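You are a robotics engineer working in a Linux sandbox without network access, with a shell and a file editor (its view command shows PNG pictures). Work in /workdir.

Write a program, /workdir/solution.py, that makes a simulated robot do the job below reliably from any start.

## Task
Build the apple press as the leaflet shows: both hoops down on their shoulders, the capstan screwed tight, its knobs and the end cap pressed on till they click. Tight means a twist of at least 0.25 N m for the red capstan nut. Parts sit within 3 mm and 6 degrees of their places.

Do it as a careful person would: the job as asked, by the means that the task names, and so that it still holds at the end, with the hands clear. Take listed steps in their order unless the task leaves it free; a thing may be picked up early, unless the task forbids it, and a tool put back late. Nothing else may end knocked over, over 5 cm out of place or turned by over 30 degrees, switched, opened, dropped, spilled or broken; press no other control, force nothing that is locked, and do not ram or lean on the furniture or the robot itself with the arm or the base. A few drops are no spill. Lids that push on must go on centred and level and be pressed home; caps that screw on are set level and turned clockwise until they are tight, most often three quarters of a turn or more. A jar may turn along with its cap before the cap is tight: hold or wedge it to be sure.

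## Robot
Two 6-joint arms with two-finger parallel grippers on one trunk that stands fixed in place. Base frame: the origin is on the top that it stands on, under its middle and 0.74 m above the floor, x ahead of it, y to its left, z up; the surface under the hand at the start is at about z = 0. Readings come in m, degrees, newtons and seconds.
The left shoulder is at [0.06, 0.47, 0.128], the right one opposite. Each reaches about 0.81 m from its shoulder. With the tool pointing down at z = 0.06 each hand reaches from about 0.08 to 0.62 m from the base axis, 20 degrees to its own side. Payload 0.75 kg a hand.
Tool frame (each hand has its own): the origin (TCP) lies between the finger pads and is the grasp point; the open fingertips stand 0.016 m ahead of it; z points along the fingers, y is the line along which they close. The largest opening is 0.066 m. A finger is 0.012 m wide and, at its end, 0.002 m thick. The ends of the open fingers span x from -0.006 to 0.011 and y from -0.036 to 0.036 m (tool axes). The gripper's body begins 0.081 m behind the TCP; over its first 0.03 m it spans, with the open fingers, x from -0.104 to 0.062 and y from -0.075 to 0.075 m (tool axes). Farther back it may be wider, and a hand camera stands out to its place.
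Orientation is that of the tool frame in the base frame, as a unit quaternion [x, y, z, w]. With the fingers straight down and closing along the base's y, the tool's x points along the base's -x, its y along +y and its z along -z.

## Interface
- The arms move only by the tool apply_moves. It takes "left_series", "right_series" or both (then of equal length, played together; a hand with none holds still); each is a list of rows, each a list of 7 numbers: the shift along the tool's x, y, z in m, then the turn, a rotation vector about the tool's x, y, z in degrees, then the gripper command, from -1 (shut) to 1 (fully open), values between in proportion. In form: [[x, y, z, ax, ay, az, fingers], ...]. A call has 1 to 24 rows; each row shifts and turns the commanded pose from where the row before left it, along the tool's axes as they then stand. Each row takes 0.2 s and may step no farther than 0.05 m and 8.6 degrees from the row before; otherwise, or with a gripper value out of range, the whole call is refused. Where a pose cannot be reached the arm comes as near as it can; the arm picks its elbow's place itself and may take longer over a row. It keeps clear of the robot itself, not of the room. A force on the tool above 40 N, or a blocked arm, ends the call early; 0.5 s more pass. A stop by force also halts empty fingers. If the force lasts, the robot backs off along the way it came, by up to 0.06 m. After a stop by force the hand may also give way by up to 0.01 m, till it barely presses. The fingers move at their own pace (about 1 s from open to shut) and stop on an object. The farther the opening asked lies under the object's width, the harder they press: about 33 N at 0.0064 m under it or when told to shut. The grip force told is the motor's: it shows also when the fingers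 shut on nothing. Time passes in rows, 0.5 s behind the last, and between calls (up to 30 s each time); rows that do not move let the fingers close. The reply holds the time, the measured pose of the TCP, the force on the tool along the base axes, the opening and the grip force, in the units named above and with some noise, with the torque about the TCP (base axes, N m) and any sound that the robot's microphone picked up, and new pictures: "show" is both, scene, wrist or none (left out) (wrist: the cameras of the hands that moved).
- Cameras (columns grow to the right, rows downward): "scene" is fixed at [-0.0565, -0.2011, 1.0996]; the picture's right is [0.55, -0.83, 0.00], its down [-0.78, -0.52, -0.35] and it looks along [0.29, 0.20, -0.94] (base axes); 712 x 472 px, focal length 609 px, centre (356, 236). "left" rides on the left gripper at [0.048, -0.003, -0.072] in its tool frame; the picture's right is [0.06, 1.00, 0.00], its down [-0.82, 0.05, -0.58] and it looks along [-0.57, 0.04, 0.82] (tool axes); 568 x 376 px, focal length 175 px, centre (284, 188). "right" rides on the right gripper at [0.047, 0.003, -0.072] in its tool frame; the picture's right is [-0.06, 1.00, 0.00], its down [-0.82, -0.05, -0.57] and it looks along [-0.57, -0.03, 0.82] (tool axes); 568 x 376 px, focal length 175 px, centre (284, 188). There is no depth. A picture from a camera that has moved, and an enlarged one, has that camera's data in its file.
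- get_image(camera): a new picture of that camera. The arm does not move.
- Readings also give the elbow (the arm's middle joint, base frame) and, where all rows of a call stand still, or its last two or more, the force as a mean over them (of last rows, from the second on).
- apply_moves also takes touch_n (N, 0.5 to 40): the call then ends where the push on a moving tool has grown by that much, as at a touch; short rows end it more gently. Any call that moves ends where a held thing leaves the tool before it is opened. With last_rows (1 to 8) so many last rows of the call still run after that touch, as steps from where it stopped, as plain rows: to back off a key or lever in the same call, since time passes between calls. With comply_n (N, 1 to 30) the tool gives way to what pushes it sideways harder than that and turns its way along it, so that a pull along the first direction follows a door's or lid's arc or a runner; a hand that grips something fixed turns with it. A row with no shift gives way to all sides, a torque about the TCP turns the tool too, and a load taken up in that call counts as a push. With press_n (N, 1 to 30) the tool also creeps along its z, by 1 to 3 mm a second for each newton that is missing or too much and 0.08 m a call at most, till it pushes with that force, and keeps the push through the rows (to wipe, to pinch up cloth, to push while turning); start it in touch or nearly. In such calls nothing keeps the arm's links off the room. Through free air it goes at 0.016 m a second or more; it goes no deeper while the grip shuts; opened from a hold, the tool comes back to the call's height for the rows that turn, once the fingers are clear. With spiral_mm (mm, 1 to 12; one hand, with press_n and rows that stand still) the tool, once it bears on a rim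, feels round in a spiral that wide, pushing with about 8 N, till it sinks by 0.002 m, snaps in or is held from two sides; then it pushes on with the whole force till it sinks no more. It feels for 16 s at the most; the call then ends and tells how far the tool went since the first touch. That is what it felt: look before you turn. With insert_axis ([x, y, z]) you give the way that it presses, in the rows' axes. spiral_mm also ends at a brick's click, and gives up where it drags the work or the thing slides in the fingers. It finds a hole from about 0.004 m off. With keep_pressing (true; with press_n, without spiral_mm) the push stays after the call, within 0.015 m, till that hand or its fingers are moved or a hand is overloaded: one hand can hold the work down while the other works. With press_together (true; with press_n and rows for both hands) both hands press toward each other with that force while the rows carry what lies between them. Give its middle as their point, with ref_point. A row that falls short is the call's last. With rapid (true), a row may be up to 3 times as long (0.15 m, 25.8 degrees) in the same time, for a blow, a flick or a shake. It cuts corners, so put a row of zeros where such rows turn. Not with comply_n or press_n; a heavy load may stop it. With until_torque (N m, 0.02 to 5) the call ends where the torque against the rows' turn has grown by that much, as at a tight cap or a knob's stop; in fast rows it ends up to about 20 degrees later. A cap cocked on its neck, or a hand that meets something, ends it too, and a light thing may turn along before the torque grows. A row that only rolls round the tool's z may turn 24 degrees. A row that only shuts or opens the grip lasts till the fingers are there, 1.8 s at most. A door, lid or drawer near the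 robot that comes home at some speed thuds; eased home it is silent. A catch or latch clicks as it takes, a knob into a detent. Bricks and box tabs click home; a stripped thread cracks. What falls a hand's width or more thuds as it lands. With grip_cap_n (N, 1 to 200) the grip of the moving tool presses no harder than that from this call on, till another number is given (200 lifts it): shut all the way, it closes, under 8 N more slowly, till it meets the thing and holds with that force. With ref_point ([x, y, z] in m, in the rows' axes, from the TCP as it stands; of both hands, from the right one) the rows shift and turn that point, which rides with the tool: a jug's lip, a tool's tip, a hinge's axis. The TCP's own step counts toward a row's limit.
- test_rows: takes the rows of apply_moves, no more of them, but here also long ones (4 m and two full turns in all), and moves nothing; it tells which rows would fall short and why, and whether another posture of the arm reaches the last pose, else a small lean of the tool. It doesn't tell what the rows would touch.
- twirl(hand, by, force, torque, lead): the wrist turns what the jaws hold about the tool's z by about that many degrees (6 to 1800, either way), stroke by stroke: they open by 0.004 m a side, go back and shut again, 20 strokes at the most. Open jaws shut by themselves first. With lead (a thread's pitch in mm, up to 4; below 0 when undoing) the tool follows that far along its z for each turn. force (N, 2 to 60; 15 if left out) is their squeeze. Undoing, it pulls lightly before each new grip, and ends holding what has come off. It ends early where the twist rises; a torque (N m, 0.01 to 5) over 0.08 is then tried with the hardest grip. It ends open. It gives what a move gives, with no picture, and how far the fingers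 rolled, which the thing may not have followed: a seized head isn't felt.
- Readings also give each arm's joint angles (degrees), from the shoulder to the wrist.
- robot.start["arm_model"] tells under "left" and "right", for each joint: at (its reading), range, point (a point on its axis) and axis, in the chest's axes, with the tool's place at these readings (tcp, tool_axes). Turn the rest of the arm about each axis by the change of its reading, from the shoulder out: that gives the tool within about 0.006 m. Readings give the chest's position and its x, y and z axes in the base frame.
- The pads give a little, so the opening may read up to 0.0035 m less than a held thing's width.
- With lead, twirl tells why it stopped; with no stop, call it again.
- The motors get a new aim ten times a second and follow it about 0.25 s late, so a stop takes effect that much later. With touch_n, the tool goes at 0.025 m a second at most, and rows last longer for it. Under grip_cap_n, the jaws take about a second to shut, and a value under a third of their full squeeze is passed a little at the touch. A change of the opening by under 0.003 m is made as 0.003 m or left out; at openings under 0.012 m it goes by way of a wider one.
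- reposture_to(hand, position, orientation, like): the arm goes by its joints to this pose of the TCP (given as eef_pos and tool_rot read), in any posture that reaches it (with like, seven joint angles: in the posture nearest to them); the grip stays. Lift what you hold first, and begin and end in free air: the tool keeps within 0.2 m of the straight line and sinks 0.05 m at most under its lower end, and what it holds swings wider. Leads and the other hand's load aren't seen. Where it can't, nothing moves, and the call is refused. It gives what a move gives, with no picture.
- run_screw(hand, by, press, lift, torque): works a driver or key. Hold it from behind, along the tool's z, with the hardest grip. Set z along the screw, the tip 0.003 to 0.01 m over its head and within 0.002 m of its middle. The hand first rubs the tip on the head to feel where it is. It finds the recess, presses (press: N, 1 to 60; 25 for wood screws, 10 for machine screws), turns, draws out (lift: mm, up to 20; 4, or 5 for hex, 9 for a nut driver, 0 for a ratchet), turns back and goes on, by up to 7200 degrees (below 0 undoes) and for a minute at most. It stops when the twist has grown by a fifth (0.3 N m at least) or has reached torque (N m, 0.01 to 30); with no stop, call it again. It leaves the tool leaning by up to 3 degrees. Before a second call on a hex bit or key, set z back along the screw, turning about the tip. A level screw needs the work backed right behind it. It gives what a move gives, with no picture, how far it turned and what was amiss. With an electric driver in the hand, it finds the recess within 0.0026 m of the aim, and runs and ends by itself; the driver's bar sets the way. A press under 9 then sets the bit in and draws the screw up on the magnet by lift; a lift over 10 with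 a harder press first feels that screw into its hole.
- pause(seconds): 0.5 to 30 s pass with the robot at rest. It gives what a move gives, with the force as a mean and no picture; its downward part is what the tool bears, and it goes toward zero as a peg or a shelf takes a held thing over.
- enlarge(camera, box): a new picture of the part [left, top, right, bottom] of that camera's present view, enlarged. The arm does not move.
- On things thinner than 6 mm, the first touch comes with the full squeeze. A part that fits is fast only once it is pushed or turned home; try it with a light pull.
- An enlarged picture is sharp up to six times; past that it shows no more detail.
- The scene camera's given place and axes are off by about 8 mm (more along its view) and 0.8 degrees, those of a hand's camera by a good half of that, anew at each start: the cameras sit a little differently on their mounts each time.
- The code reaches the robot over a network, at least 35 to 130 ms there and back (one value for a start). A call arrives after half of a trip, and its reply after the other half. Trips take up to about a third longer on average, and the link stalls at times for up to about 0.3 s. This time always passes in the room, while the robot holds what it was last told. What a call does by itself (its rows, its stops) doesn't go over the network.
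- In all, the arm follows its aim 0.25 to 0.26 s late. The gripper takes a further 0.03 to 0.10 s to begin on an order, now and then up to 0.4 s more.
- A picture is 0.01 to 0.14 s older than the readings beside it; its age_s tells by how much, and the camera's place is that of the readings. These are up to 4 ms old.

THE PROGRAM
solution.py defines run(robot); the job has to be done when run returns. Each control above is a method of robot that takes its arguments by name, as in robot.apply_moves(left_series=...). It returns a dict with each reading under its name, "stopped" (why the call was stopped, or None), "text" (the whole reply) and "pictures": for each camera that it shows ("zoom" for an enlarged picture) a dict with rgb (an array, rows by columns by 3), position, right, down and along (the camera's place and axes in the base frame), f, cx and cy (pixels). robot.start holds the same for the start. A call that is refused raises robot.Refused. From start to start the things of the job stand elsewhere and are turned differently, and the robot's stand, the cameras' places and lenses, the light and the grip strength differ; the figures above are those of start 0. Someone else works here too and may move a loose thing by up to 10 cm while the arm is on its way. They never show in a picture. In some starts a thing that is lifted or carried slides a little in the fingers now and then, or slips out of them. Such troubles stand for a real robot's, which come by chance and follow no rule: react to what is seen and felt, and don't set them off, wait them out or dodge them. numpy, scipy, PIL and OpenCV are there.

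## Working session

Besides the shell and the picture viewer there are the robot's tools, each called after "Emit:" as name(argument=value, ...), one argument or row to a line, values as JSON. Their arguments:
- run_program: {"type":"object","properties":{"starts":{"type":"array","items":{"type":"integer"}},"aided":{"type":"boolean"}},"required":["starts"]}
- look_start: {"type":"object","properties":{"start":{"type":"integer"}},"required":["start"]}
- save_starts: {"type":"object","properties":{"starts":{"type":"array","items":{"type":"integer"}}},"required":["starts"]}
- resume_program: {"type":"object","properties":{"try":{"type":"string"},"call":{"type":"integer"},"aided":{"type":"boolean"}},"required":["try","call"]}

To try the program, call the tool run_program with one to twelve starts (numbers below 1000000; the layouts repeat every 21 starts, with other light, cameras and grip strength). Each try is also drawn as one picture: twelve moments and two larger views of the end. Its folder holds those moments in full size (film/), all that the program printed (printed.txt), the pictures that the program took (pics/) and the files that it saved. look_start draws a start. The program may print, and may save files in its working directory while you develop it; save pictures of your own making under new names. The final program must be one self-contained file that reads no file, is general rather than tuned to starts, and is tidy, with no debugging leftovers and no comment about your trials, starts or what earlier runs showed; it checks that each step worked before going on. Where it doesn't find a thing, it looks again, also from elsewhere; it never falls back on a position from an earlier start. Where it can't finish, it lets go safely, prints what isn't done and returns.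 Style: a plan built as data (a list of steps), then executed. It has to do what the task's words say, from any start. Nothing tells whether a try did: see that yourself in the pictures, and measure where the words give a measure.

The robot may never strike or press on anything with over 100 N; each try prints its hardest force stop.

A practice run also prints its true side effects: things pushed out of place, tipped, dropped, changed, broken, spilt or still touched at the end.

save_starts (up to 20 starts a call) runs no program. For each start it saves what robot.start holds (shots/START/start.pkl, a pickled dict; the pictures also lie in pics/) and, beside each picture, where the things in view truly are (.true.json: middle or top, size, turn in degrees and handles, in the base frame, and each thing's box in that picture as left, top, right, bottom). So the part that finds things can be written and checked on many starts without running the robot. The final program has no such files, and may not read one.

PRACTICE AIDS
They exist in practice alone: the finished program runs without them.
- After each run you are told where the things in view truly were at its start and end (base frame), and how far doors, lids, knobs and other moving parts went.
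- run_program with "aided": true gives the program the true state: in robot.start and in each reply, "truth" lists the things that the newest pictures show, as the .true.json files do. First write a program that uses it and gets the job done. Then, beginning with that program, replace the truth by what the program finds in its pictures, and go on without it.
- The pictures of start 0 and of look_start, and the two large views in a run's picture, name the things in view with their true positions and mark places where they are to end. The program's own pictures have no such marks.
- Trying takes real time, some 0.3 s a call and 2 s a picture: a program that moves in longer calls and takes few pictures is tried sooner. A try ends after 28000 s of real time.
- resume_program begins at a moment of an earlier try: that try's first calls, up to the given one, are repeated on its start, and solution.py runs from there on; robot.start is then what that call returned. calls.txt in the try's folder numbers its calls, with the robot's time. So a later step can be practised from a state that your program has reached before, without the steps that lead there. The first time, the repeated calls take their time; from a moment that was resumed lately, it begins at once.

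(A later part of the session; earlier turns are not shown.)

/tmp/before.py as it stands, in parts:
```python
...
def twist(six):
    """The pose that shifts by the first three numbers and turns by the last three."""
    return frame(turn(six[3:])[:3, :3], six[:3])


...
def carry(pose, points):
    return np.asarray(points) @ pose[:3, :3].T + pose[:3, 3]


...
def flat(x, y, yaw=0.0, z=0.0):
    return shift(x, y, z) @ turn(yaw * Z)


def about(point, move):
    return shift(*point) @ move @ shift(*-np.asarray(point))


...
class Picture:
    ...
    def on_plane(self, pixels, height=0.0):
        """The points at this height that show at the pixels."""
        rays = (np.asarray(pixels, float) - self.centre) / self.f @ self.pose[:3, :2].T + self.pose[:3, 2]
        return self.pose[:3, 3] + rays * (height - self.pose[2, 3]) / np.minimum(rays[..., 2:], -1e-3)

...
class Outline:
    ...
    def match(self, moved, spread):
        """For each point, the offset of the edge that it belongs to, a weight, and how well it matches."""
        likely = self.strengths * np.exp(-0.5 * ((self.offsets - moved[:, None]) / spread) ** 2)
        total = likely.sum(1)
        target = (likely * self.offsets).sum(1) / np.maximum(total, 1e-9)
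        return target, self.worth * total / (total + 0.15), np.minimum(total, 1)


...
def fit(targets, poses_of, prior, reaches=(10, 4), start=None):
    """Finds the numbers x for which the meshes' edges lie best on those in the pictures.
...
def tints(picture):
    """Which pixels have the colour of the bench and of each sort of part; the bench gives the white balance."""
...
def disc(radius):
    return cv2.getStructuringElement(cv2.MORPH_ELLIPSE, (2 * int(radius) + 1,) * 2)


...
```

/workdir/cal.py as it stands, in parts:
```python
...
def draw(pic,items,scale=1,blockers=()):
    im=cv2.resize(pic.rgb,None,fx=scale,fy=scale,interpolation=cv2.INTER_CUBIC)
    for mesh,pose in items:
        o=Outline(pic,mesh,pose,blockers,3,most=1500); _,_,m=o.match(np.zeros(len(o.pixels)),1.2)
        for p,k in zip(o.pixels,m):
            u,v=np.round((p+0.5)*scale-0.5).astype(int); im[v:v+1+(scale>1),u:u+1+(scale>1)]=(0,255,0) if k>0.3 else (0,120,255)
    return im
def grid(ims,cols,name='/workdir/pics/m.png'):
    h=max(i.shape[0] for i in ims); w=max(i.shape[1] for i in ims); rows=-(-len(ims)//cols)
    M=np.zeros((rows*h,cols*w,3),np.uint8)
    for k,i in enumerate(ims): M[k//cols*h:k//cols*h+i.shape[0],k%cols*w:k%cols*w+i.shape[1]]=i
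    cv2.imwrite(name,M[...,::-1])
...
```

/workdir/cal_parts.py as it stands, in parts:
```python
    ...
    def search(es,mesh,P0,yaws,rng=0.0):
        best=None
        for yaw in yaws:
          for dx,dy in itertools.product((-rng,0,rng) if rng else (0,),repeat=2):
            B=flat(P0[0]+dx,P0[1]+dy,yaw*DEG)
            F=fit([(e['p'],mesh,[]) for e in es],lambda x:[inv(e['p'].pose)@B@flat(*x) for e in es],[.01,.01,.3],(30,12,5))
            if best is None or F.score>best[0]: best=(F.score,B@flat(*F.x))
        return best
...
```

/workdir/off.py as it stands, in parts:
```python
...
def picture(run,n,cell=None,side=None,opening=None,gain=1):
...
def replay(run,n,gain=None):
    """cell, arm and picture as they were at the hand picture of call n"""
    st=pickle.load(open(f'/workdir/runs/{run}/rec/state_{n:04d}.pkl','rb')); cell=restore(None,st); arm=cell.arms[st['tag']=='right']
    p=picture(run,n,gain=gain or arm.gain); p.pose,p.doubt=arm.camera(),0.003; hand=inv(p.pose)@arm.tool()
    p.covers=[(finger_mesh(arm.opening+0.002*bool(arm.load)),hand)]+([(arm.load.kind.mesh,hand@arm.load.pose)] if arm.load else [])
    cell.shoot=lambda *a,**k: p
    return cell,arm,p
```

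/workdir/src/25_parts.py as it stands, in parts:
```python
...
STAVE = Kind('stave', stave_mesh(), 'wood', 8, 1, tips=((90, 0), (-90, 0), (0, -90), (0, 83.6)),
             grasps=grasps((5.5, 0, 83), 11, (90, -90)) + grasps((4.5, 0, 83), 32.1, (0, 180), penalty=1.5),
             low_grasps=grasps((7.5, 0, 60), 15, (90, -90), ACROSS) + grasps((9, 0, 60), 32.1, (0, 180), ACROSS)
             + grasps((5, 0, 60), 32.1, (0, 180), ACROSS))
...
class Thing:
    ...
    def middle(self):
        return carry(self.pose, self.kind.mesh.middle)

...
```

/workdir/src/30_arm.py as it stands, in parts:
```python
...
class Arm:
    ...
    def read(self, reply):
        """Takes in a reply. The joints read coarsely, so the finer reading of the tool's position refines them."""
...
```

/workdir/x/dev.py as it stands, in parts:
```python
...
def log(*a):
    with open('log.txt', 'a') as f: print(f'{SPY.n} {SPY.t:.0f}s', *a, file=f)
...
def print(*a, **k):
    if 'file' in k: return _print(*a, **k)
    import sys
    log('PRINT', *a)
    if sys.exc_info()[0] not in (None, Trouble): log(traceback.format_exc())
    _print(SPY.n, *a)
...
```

```bash
cd /workdir && cat > t_up.py <<'EOF'
from off import *
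ims=[]
for n in (353,354,379,380):
    try: cell,arm,p=replay('040_start38',n)
    except Exception as e: print(n,e); continue
    ts=[t for t in cell.loose if t.kind is STAVE]
    t=min(ts,key=lambda t:np.linalg.norm(t.middle[:2]-[.168,.106]))
    p.rgb=p.raw
    print(n,p.raw.shape,t.middle)
    im=draw(p,[(STAVE.mesh,inv(p.pose)@t.pose)],1,p.covers)
    ims+= [cv2.resize(p.raw,(568,376)),cv2.resize(im,(568,376))]
grid(ims,2,'/tmp/up.png')
EOF
python3 t_up.py
```

```text
Traceback (most recent call last):
  File "/workdir/t_up.py", line 8, in <module>
    p.rgb=p.raw
    ^^^^^
AttributeError: property '<lambda>' of 'Picture' object has no setter
```

View /tmp/up.png

```text
The path /tmp/up.png does not exist. Please provide a valid path.
```

```bash
cd /workdir && sed -i '/p.rgb=p.raw/d' t_up.py && python3 t_up.py
```

```text
353 (376, 568, 3) [0.17 0.1  0.01]
354 (376, 568, 3) [0.17 0.1  0.01]
379 (376, 568, 3) [0.17 0.11 0.01]
380 (376, 568, 3) [0.17 0.1  0.01]
```

View /tmp/up.png

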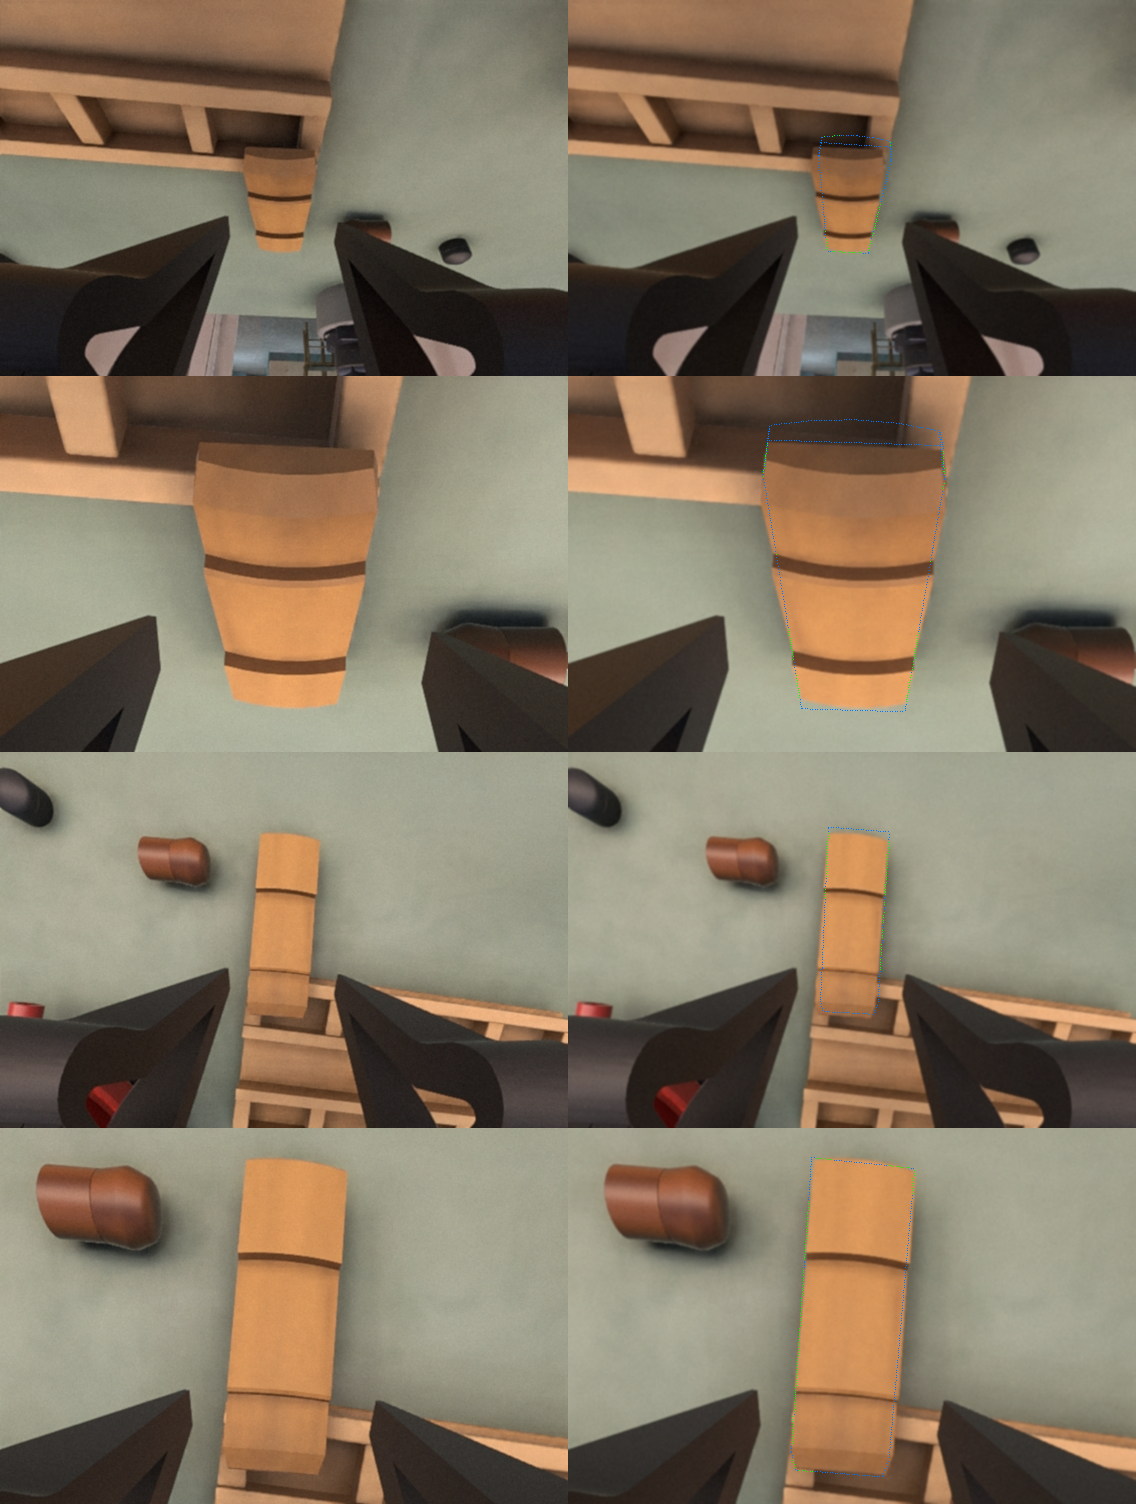

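View /tmp/m76.png

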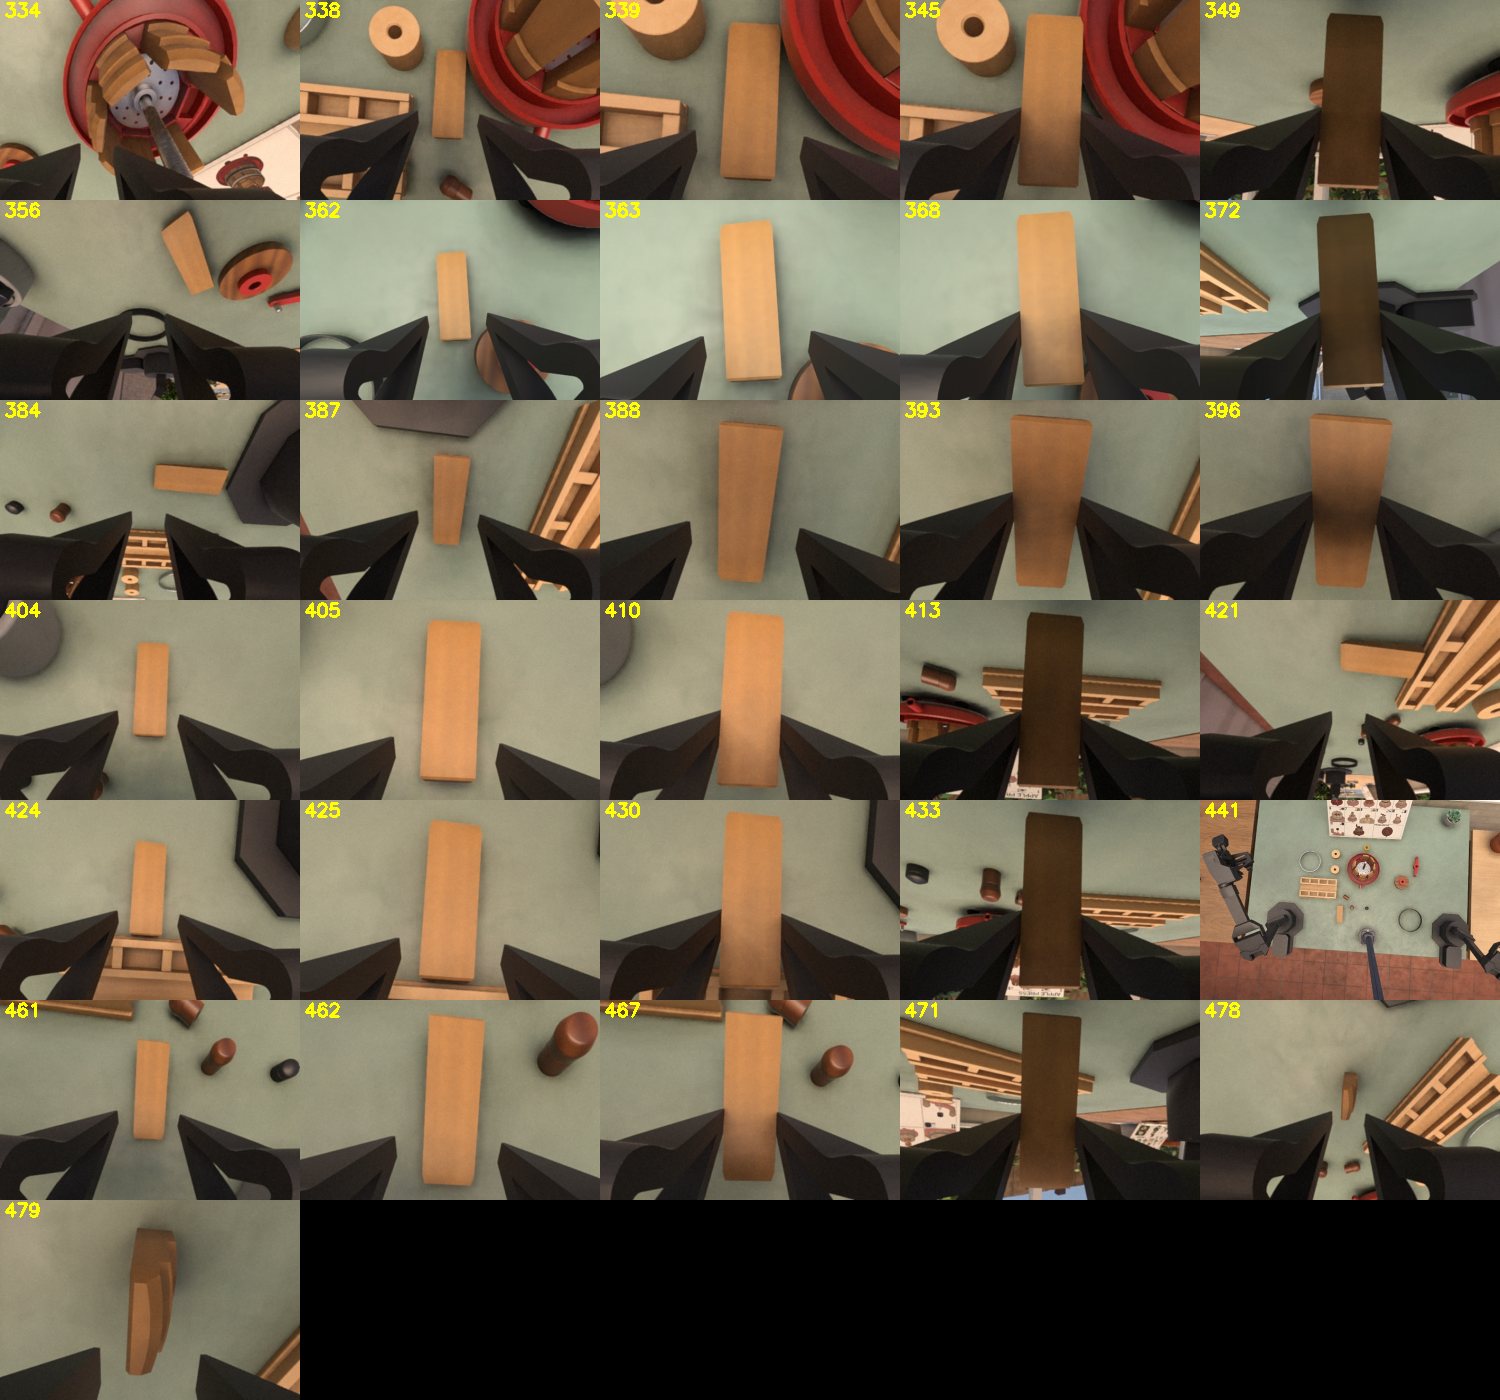

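```bash
cd /workdir && cat > t_up2.py <<'EOF'
from off import *
run='056_start76'
ims=[]
def corners(p):
    t=tints(p)['wood'].astype(np.uint8)
    n,lab,st,c=cv2.connectedComponentsWithStats(cv2.morphologyEx(t,cv2.MORPH_OPEN,disc(3)))
    k=lab[p.size[1]//2,p.size[0]//2]
    return lab==k
for n,topup in ((339,1),(363,1),(388,0),(405,1),(425,1),(462,0)):
    p=picture(run,n); p.doubt=.003
    m=corners(p); ys,xs=np.nonzero(m)
    ys0,ys1=ys.min(),ys.max()
    a=p.on_plane(np.array([xs[ys<ys0+25].mean(),ys0]),.016); b=p.on_plane(np.array([xs[ys>ys1-25].mean(),ys1]),.016)
    mid=(a+b)/2; out=[]
    for flip in (0,1):
        d=(a-b)*(1 if topup!=flip else -1)
        rest=STAVE.rests[4]; z=rest[:3,2]
        pose=flat(*mid[:2],np.arctan2(d[1],d[0])-np.arctan2(z[1],z[0]))@rest
        middle=carry(pose,STAVE.mesh.middle)
        back=inv(p.pose)
        f=fit([(p,STAVE.mesh,[])],lambda x:[back@about(middle,twist(x))@pose],[.005]*3+[.08]*3,(30,12,5,3))
        P=about(middle,twist(f.x))@pose
        out.append((f.score,f.counts[0],np.degrees(np.arcsin(P[2,2])),np.degrees(np.arcsin(P[2,1]))))
        ims.append(draw(p,[(STAVE.mesh,back@P)],1)[:,150:420])
    print(n,round(np.linalg.norm(a-b)*1000),'right %.3f n %.0f pitch %.1f roll %.1f'%out[0],'| wrong %.3f n %.0f pitch %.1f roll %.1f'%out[1])
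grid(ims,6,'/tmp/up.png')
EOF
python3 t_up2.py
```

```text
339 95 right 0.765 n 353 pitch -6.2 roll -0.9 | wrong 0.703 n 350 pitch 8.3 roll 1.1
363 93 right 0.729 n 358 pitch -5.3 roll -0.2 | wrong 0.682 n 355 pitch 7.3 roll 0.2
388 97 right 0.719 n 366 pitch -4.2 roll 1.0 | wrong 0.688 n 359 pitch 6.0 roll -1.0
405 97 right 0.751 n 362 pitch -5.3 roll 0.1 | wrong 0.688 n 359 pitch 7.2 roll -0.2
425 108 right 0.120 n 450 pitch -0.5 roll -3.5 | wrong 0.193 n 393 pitch 16.5 roll 1.7
462 102 right 0.764 n 330 pitch -2.5 roll -2.7 | wrong 0.736 n 331 pitch 3.9 roll 2.9
```

View /tmp/up.png

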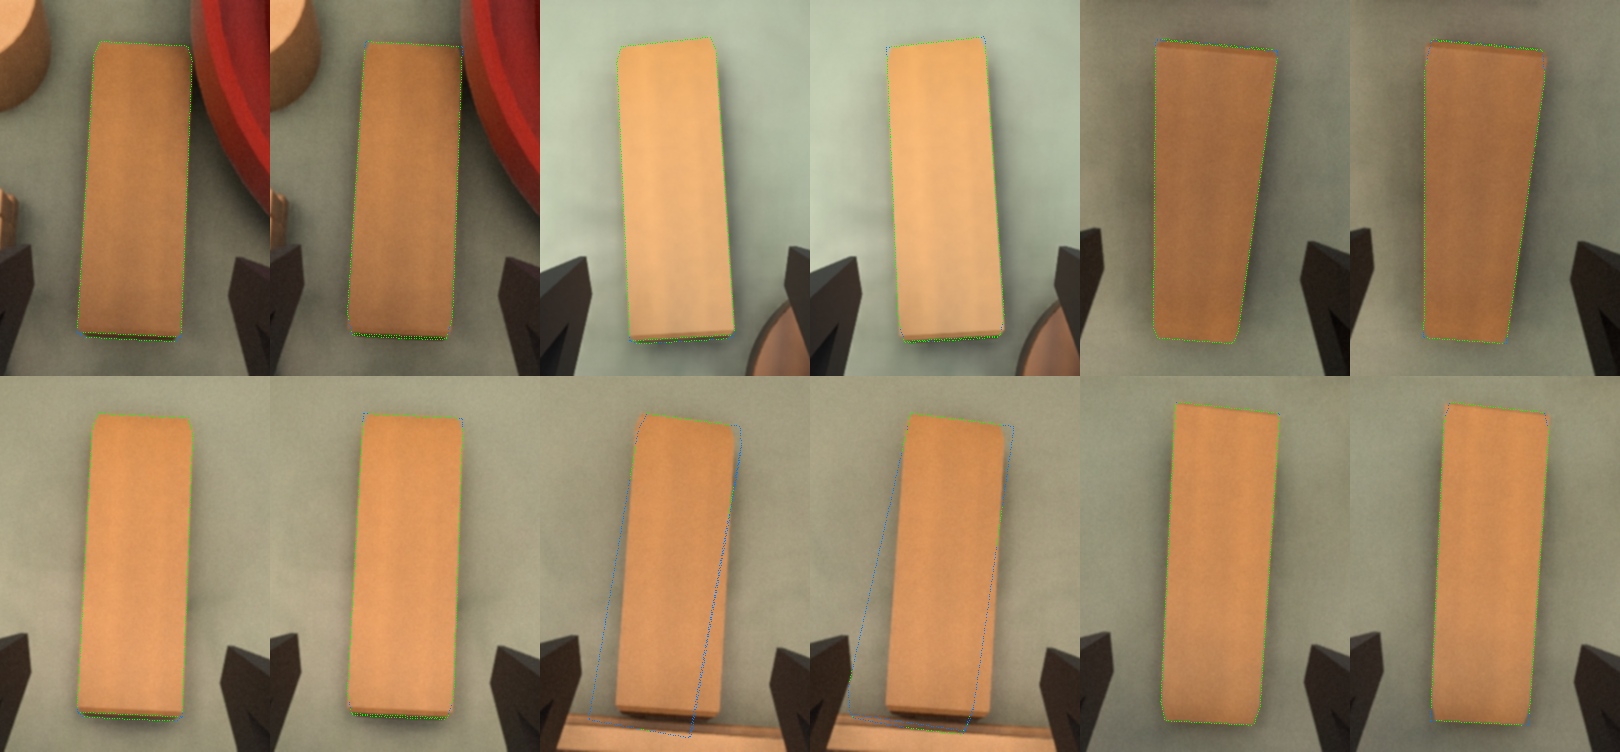

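```bash
cd /workdir
cat > st_open.py <<'EOF'
import glob,re,collections
lo=collections.defaultdict(list); empty=[]
for f in sorted(glob.glob('runs/0[345]*/log.txt')):
    kind=None; side=None; held=False; vals=[]
    for l in open(f):
        m=re.match(r'(\d+) \S+ TAKE (\w+) ([a-z ]+) \[',l)
        if m: kind=m.group(3); side=m.group(2)[0]; held=False; vals=[]; continue
        if kind and 'hoop' in kind:
            m=re.match(r'(\d+) \S+ +(apply|repos) (\w) .* o=([\d.]+)',l)
            if m and m.group(3)==side:
                o=float(m.group(4))
                if o<4.5: vals.append(o); held=True
                elif held:
                    lo[kind].append((min(vals),vals[0],f.split('/')[1],m.group(1))); held=False; kind=None
for k,v in lo.items():
    v.sort(); print(k,len(v),v[:12])
EOF
python3 st_open.py; cat x/dev.py
```

```text
black hoop 69 [(0.0, 1.9, '033_start13', '426'), (0.0, 1.9, '053_start61', '432'), (1.6, 2.0, '036_start34', '436'), (1.7, 1.7, '036_start36', '386'), (1.8, 1.8, '040_start30', '391'), (1.8, 1.8, '053_start56', '411'), (1.8, 2.0, '032_start6', '410'), (1.9, 1.9, '032_start2', '350'), (1.9, 1.9, '036_start27', '358'), (1.9, 1.9, '053_start51', '412'), (1.9, 1.9, '055_start72', '369'), (1.9, 2.1, '053_start55', '358')]
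silver hoop 71 [(0.0, 2.0, '053_start56', '426'), (0.0, 2.2, '040_start26', '437'), (0.0, 2.7, '053_start61', '496'), (0.0, 2.7, '053_start61', '536'), (1.5, 1.5, '053_start51', '437'), (1.5, 1.5, '053_start61', '591'), (1.6, 1.6, '032_start6', '436'), (1.6, 1.6, '036_start23', '385'), (1.6, 1.6, '040_start33', '408'), (1.6, 1.8, '055_start62', '420'), (1.7, 1.7, '032_start2', '400'), (1.7, 1.7, '036_start36', '413')]


# ======================= development harness (not part of the final program)
import os, pickle, time, traceback, base64
np.set_printoptions(precision=2, suppress=True, linewidth=220)
KINDS = {k.name: k for k in LOOSE + [PAN, LEAFLET, RACK, STAND]}
STATE = None
Picture.rgb = property(lambda s: s.smooth.astype(np.uint8))
class Spy:
    def __init__(s, robot, calls=0):
        s.r, s.start, s.Refused, s.n, s.t = robot, robot.start, robot.Refused, calls, robot.start['time']
        global SPY; SPY = s; os.makedirs('dbg', exist_ok=True)
    def __getattr__(s, name):
        def call(**k):
            r = getattr(s.r, name)(**k); s.n += 1; s.t = r.get('time', s.t); s.last = r
            if name not in ('enlarge', 'get_image'):
                hs = [h for h in ('left', 'right') if h + '_series' in k] or [k.get('hand', 'left')]; h = hs[0]
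                o = {a: (np.round(b, 3).tolist() if isinstance(b, (list, float)) else b) for a, b in k.items() if 'series' not in a and name != 'reposture_to'}
                extra = [l for l in r['text'].split('\n') if not l.startswith(('left_', 'right_', 'time', 'chest', 'left joints', 'right joints'))]
                log(f"  {name[:5]} {'+'.join(x[0] for x in hs)} n={len(k.get(h + '_series', []))} {o or ''} p={np.array(r[h + '_eef_pos']) * 1000} F={np.array(r.get(h + '_mean force', r[h + '_ft_force']))} T={np.array(r[h + '_ft_torque'])} o={r[h + '_opening'] * 1000:.1f} {' '.join(extra)[:300]}")
            return r
        return call
def log(*a):
    with open('log.txt', 'a') as f: print(f'{SPY.n} {SPY.t:.0f}s', *a, file=f)
def overlay(name, pic, items, note=''):
    k = min(1, 1100 / pic.size[0]); im = cv2.resize(pic.rgb, None, fx=k, fy=k, interpolation=cv2.INTER_AREA)
    for mesh, pose, bl in items:
        o = Outline(pic, mesh, pose, bl, 3, most=400); m = o.match(np.zeros(len(o.pixels)), 1.2)[2]
        for p, v in zip(o.pixels, m):
            u, w = np.round((p + .5) * k - .5).astype(int); im[w, u] = (0, 255, 0) if v > .3 else (0, 120, 255)
    cv2.putText(im, f'{SPY.n} {name} {note}', (4, 14), 0, .5, (255, 255, 0), 1, 16)
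    cv2.imwrite(f'dbg/{SPY.n:04d}_{name}.jpg', im[..., ::-1], [1, 93])
def fmt(pose): s = six_of(pose); return f'{s[:3] / MM}{s[3:] / DEG}'
_sight, _gauge, _review = Cell.sight, Cell.gauge, Cell.review
def sight_(s, arm, pic, thing, *a, **k):
    t0, p0 = arm.tool(), thing.pose; r = _sight(s, arm, pic, thing, *a, **k)
    log(f'sight {thing.kind.name} {r:.2f} tool moved {(arm.tool() - t0)[:3, 3] / MM} {rotvec(arm.tool() @ inv(t0)) / DEG} thing {(thing.pose - p0)[:2, 3] / MM} {wrap(yaw_of(thing.pose) - yaw_of(p0)) / DEG:.1f}')
    items = [(thing.kind.mesh, inv(pic.pose) @ thing.pose, pic.covers + s.blockers(pic, thing.middle, thing))]
    if arm.load: items.append((*pic.covers[1], pic.covers[:1]))
    overlay('sight', pic, items, f'{r:.2f}'); return r
def gauge_(s, arm, pic, *a, **k):
    p0 = arm.load.pose; r = _gauge(s, arm, pic, *a, **k)
    log(f'gauge {arm.load.kind.name} {r:.2f} {fmt(shift(*-PAD) @ arm.load.pose @ inv(p0) @ shift(*PAD))}')
    overlay('gauge', pic, [(*pic.covers[1], pic.covers[:1])], f'{r:.2f}'); return r
def review_(s, pic, *a, **k):
    was = {t: t.pose for t in s.loose}; _review(s, pic, *a, **k)
    log('review: lost', [(t.kind.name, (t.middle * 1000).round().tolist()) for t in was if t not in s.loose], 'new', [(t.kind.name, round(float(t.rating), 2), (t.middle * 1000).round().tolist()) for t in s.loose if t not in was],
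        'moved', np.array([np.linalg.norm((t.pose - was[t])[:3, 3]) / MM for t in was if t.pose is not was[t]]).round(), 'missing', [k.name for k in s.missing()])
    overlay('review', pic, [(t.kind.mesh, inv(pic.pose) @ t.pose, pic.covers) for t in s.things() if t.kind is not STAND and pic.inside(pic.project(t.middle)) and carry(inv(pic.pose), t.middle)[2] > .06])
Cell.sight, Cell.gauge, Cell.review = sight_, gauge_, review_
_examine = Cell.examine
def examine_(s, arm, thing, *a, **k):
    r = _examine(s, arm, thing, *a, **k)
    log(f'examine {thing.kind.name} {r.rating:.2f} moved {fmt(inv(thing.pose) @ r.pose)} at {fmt(inv(s.pan.pose) @ r.pose)}')
    pic = s.last_shot; overlay('examine', pic, [(thing.kind.mesh, inv(pic.pose) @ r.pose, pic.covers + s.blockers(pic, thing.middle, thing))], f'{r.rating:.2f}'); return r
_shoot = Cell.shoot
def shoot_(s, arm, *a, **k):
    s.last_shot = _shoot(s, arm, *a, **k); os.makedirs('rec', exist_ok=True); save(s, arm.side, 'rec/'); return s.last_shot
Cell.examine, Cell.shoot = examine_, shoot_
_send = Arm.send
def send_(s, *a, **k):
    r = _send(s, *a, **k)
    if True:
        P = s.nominal(s.joints + 1e-5 * np.eye(7, 6)); J = np.array([np.r_[(p - P[6])[:3, 3], rotvec(p @ inv(P[6]))] for p in P[:6]]) / 1e-5
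        with open('kp.txt', 'a') as f: print(SPY.n, int(s.side == 'right') + 2 * s.adrift, *s.joints, *(s.aim - s.joints), *(J @ np.r_[s.force, s.torque]), file=f)
    return r
Arm.send = send_
_follow = Arm.follow
def follow_(s, path, *a, **k):
    r = _follow(s, path, *a, **k); log(f'    miss {(s.tool(path[-1]) - s.tool())[:3, 3] / MM} q {(path[-1] - s.joints) / DEG} at {(s.joints / DEG).round()}'); return r
Arm.follow = follow_
def pack(v):
    if isinstance(v, Lag): return {'lag': dict(vars(v))}
    if isinstance(v, Thing): return ('thing', v.kind.name, v.pose, v.rating)
    return [pack(u) for u in v] if isinstance(v, list) else v
def unpack(v):
    if isinstance(v, dict) and 'lag' in v: l = Lag(); vars(l).update(v['lag']); return l
    if isinstance(v, tuple) and len(v) == 4 and isinstance(v[0], str) and v[0] == 'thing': return Thing(KINDS[v[1]], v[2], v[3])
    return [unpack(u) for u in v] if isinstance(v, list) else v
def save(cell, tag, where=''):
    st = dict(n=SPY.n, tag=tag, cell={k: pack(v) for k, v in vars(cell).items() if k not in ('robot', 'arms', 'last_shot')},
              arms=[{k: pack(v) for k, v in vars(a).items() if k not in ('robot', 'lens', 'reply')} for a in cell.arms],
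              pics={a.side: dict(f=a.lens.f, cx=a.lens.centre[0] + .5, cy=a.lens.centre[1] + .5, size=a.lens.size) for a in cell.arms})
    pickle.dump(st, open(f'{where}state_{SPY.n:04d}.pkl', 'wb'))
    if not where: log('=====', tag)
def restore(robot, st):
    cell = Cell.__new__(Cell); cell.robot = robot; vars(cell).update({k: unpack(v) for k, v in st['cell'].items()}); cell.arms = []; vars(cell).setdefault('gain', 1); cell.bench = cell.fixed[0]
    for d in st['arms']:
        a = Arm.__new__(Arm); a.failures = []; a.gain = 1; vars(a).update({k: unpack(v) for k, v in d.items()}); a.robot = robot; p = st['pics'][a.side]
        a.lens = Picture(dict(p, rgb=np.zeros((*p['size'][::-1], 3), np.uint8), right=X, down=Y, along=Z, position=0 * X)); cell.arms.append(a)
    return cell
def opening(robot):
    """The cell, fresh or restored."""
    if STATE:
        st = pickle.loads(base64.b64decode(STATE)); cell = restore(Spy(robot, st['n']), st)
        for a in cell.arms: a.read(robot.start); vars(a).setdefault('sighted', None)
        return cell
    cell = Cell(Spy(robot)); cell.begin(); log('errors', *[f'{a.errors[:6] / DEG} {a.errors[6:9] / MM} {a.errors[12:15] / MM} {a.errors[15:] / DEG} lag {(a.lag.sizes.T / DEG).round(2).tolist()}' for a in cell.arms])
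    save(cell, 'begun'); return cell
def snap(cell, name='snap', size=0.13, z=0.08):
    pic = Picture(cell.robot.get_image(camera='scene')['pictures']['scene']); pic.pose = pic.told @ cell.askew
    c = pic.project(cell.pan.pose[:3, 3] + z * Z); h = np.array([1.5, 1]) * size * pic.f / 1.05
    r = cell.robot.enlarge(camera='scene', box=np.clip(np.r_[c - h, c + h], 0, np.r_[pic.size, pic.size]).tolist())
    cv2.imwrite(f'dbg/{SPY.n:04d}_{name}.jpg', r['pictures']['zoom']['rgb'][..., ::-1], [1, 93])
    if 'truth' in r: log('truth', [(t['name'][:9], np.round(carry(inv(cell.pan.pose), t['centre']) * 1000).tolist(), t['tilt']) for t in r['truth'] if np.linalg.norm((t['centre'] - cell.pan.pose[:3, 3])[:2]) < .1 and ('stave' not in t['name'] or abs(t['centre'][2] - .075) > .001) and 'pan' not in t['name']])
_print = print
def print(*a, **k):
    if 'file' in k: return _print(*a, **k)
    import sys
    log('PRINT', *a)
    if sys.exc_info()[0] not in (None, Trouble): log(traceback.format_exc())
    _print(SPY.n, *a)
for _n in ('line_up', 'feel_in', 'insert', 'drape'):
    def _w(f, n):
        def g(s, *a, **k):
            r = f(s, *a, **k); log(n, r, s.offset() / MM, 'tilt', rotvec(inv(s.place) @ s.arm.tool() @ s.arm.load.pose) / DEG, 'drop', s.choice.drop, s.choice.door); return r
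        return g
    setattr(Placing, _n, _w(getattr(Placing, _n), _n))
for _s in PLAN: _s.put = getattr(Placing, _s.put.__name__)
_take = take
def take(cell, arm, thing, grasp):
    log('TAKE', arm.side, thing.kind.name, fmt(thing.pose), 'tool z', (thing.pose @ grasp.pose)[:3, 2], 'w', grasp.width); return _take(cell, arm, thing, grasp)
_clear = clear_hands
def clear_hands(cell):
    save(cell, 'clearing'); _clear(cell); snap(cell)
def experiment(cell):
    try:
        for step in PLAN[len(cell.built):]:
            perform(cell, step); save(cell, step.title + ' done')
        print('BUILT')
    finally:
        clear_hands(cell)
def run(robot):
    try:
        experiment(opening(robot))
    except Exception as e:
        log(traceback.format_exc()); print('EXC', repr(e)[:200])
    log('cpu', time.process_time())
```

```bash
cd /workdir && cat > st_slip.py <<'EOF'
import glob,re
seen=set()
for f in sorted(glob.glob('runs/0[345]*/log.txt')):
    L=open(f).read().split('\n'); took=None
    for i,l in enumerate(L):
        m=re.match(r'(\d+) (\d+)s TAKE (\w+) ([a-z ]+) \[([^\]]*)\]',l)
        if m: took=(m.group(4),m.group(5).split(),i)
        if 'left the tool' in l and 'apply' in l:
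            p=re.search(r'p=\[([^\]]*)\]',l).group(1).split()
            nxt=next((x for x in L[i:] if 'review: lost' in x),'')
            new=re.search(r"new (\[.*\]) moved",nxt)
            print(f.split('/')[1],l.split()[0],took and took[0],'from',took and [round(float(v)) for v in took[1]],'at',[round(float(v)) for v in p],'|',new and new.group(1)[:70])
EOF
python3 st_slip.py
```

```text
032_start11 117 stave from [155, -23, 0] at [166, -32, 127] | [('knob', 0.85, [67.0, -115.0, 11.0]), ('stave', 0.8, [94.0, 71.0, 16.
032_start11 249 stave from [52, 343, 0] at [42, 338, 130] | [('stave', 0.6, [46.0, 347.0, 49.0])]
032_start6 472 block from [329, 103, 0] at [336, 97, 68] | [('block', 0.82, [327.0, 110.0, 14.0])]
033_start1 112 drain plate from [144, -207, 0] at [146, -207, 60] | [('drain plate', 0.64, [144.0, -207.0, 9.0])]
033_start11 330 stave from [53, 343, 0] at [44, 338, 132] | [('stave', 0.55, [47.0, 351.0, 49.0])]
033_start11 361 stave from [54, 344, 0] at [47, 341, 133] | [('stave', 0.57, [44.0, 351.0, 49.0])]
033_start11 392 stave from [50, 344, 0] at [43, 341, 133] | [('stave', 0.85, [92.0, 302.0, 10.0])]
033_start13 358 stave from [97, 335, 0] at [157, 249, 199] | [('stave', 0.7, [53.0, 299.0, 10.0])]
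033_start13 424 black hoop from [115, -239, 0] at [113, -99, 136] | []
033_start5 115 drain plate from [130, -70, 0] at [244, -29, 164] | [('drain plate', 0.64, [194.0, -41.0, 9.0])]
033_start5 370 stave from [350, 479, 0] at [378, 426, 204] | [('stave', 0.73, [429.0, 451.0, 10.0])]
033_start5 614 capstan from [493, -216, 0] at [474, -106, 155] | []
036_start18 298 stave from [472, 59, 0] at [467, 66, 129] | [('stave', 0.62, [471.0, 69.0, 49.0])]
036_start19 495 block from [450, 205, 0] at [451, 212, 65] | [('block', 0.78, [448.0, 206.0, 14.0])]
036_start27 402 press plate from [232, -200, 0] at [242, -198, 70] | [('press plate', 0.75, [230.0, -198.0, 14.0])]
036_start27 484 block from [208, 350, 0] at [213, 349, 60] | [('block', 0.77, [210.0, 351.0, 14.0])]
036_start32 323 stave from [53, 342, 0] at [36, 330, 124] | [('stave', 0.73, [100.0, 315.0, 10.0])]
040_start22 316 stave from [471, -69, 16] at [426, -139, 62] | [('stave', 0.83, [447.0, -110.0, 16.0])]
040_start26 251 stave from [411, 209, 0] at [424, 157, 165] | [('stave', 0.87, [358.0, 219.0, 16.0])]
040_start26 435 silver hoop from [415, 347, 0] at [432, 281, 56] | [('silver hoop', 0.68, [416.0, 346.0, 6.0])]
040_start30 194 stave from [379, 393, 0] at [374, 402, 129] | [('stave', 0.82, [421.0, 349.0, 10.0])]
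040_start38 185 stave from [153, 130, 0] at [151, 129, 132] | [('stave', 0.54, [169.0, 106.0, 15.0])]
053_start51 228 stave from [190, 5, 0] at [181, 1, 123] | [('stave', 0.82, [192.0, -2.0, 49.0])]
053_start51 530 washer from [416, -152, 0] at [409, -148, 54] | [('washer', 0.83, [416.0, -151.0, 4.0])]
053_start52 778 capstan from [329, -222, 0] at [412, 54, 171] | []
053_start53 197 stave from [49, 143, 0] at [50, 135, 125] | [('stave', 0.64, [43.0, 139.0, 49.0])]
053_start53 372 stave from [53, 343, 0] at [35, 330, 115] | [('stave', 0.52, [50.0, 351.0, 49.0])]
053_start53 506 press plate from [342, -153, 0] at [345, -157, 62] | [('press plate', 0.68, [343.0, -153.0, 14.0])]
053_start56 116 drain plate from [177, -120, 0] at [202, -113, 218] | [('drain plate', 0.69, [182.0, -137.0, 9.0])]
053_start56 424 silver hoop from [559, 376, 0] at [513, 340, 54] | [('silver hoop', 0.75, [555.0, 374.0, 6.0])]
053_start57 450 block from [490, 190, 0] at [489, 185, 67] | [('block', 0.76, [491.0, 190.0, 14.0])]
053_start61 128 drain plate from [227, -217, 0] at [226, -209, 59] | [('drain plate', 0.73, [226.0, -215.0, 9.0])]
053_start61 430 black hoop from [230, -372, 0] at [343, -346, 104] | [('black hoop', 0.7, [243.0, -371.0, 9.0])]
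053_start61 494 silver hoop from [461, 366, 0] at [509, 241, 177] | [('silver hoop', 0.51, [559.0, 330.0, 6.0])]
053_start61 534 silver hoop from [559, 330, 0] at [549, 230, 173] | [('silver hoop', 0.45, [584.0, 314.0, 6.0])]
054_start62 737 stave from [208, -84, 0] at [148, -111, 54] | [('stave', 0.69, [163.0, -105.0, 10.0])]
055_start66 828 capstan from [463, -283, 0] at [359, -2, 177] | []
055_start71 506 washer from [178, -125, 0] at [243, -71, 125] | [('washer', 0.56, [200.0, -97.0, 4.0])]
055_start71 541 washer from [200, -97, 0] at [267, -52, 146] | [('washer', 0.55, [208.0, -83.0, 4.0])]
055_start72 517 capstan from [287, -130, 0] at [328, -57, 155] | [('capstan', 0.68, [342.0, -105.0, 16.0])]
```

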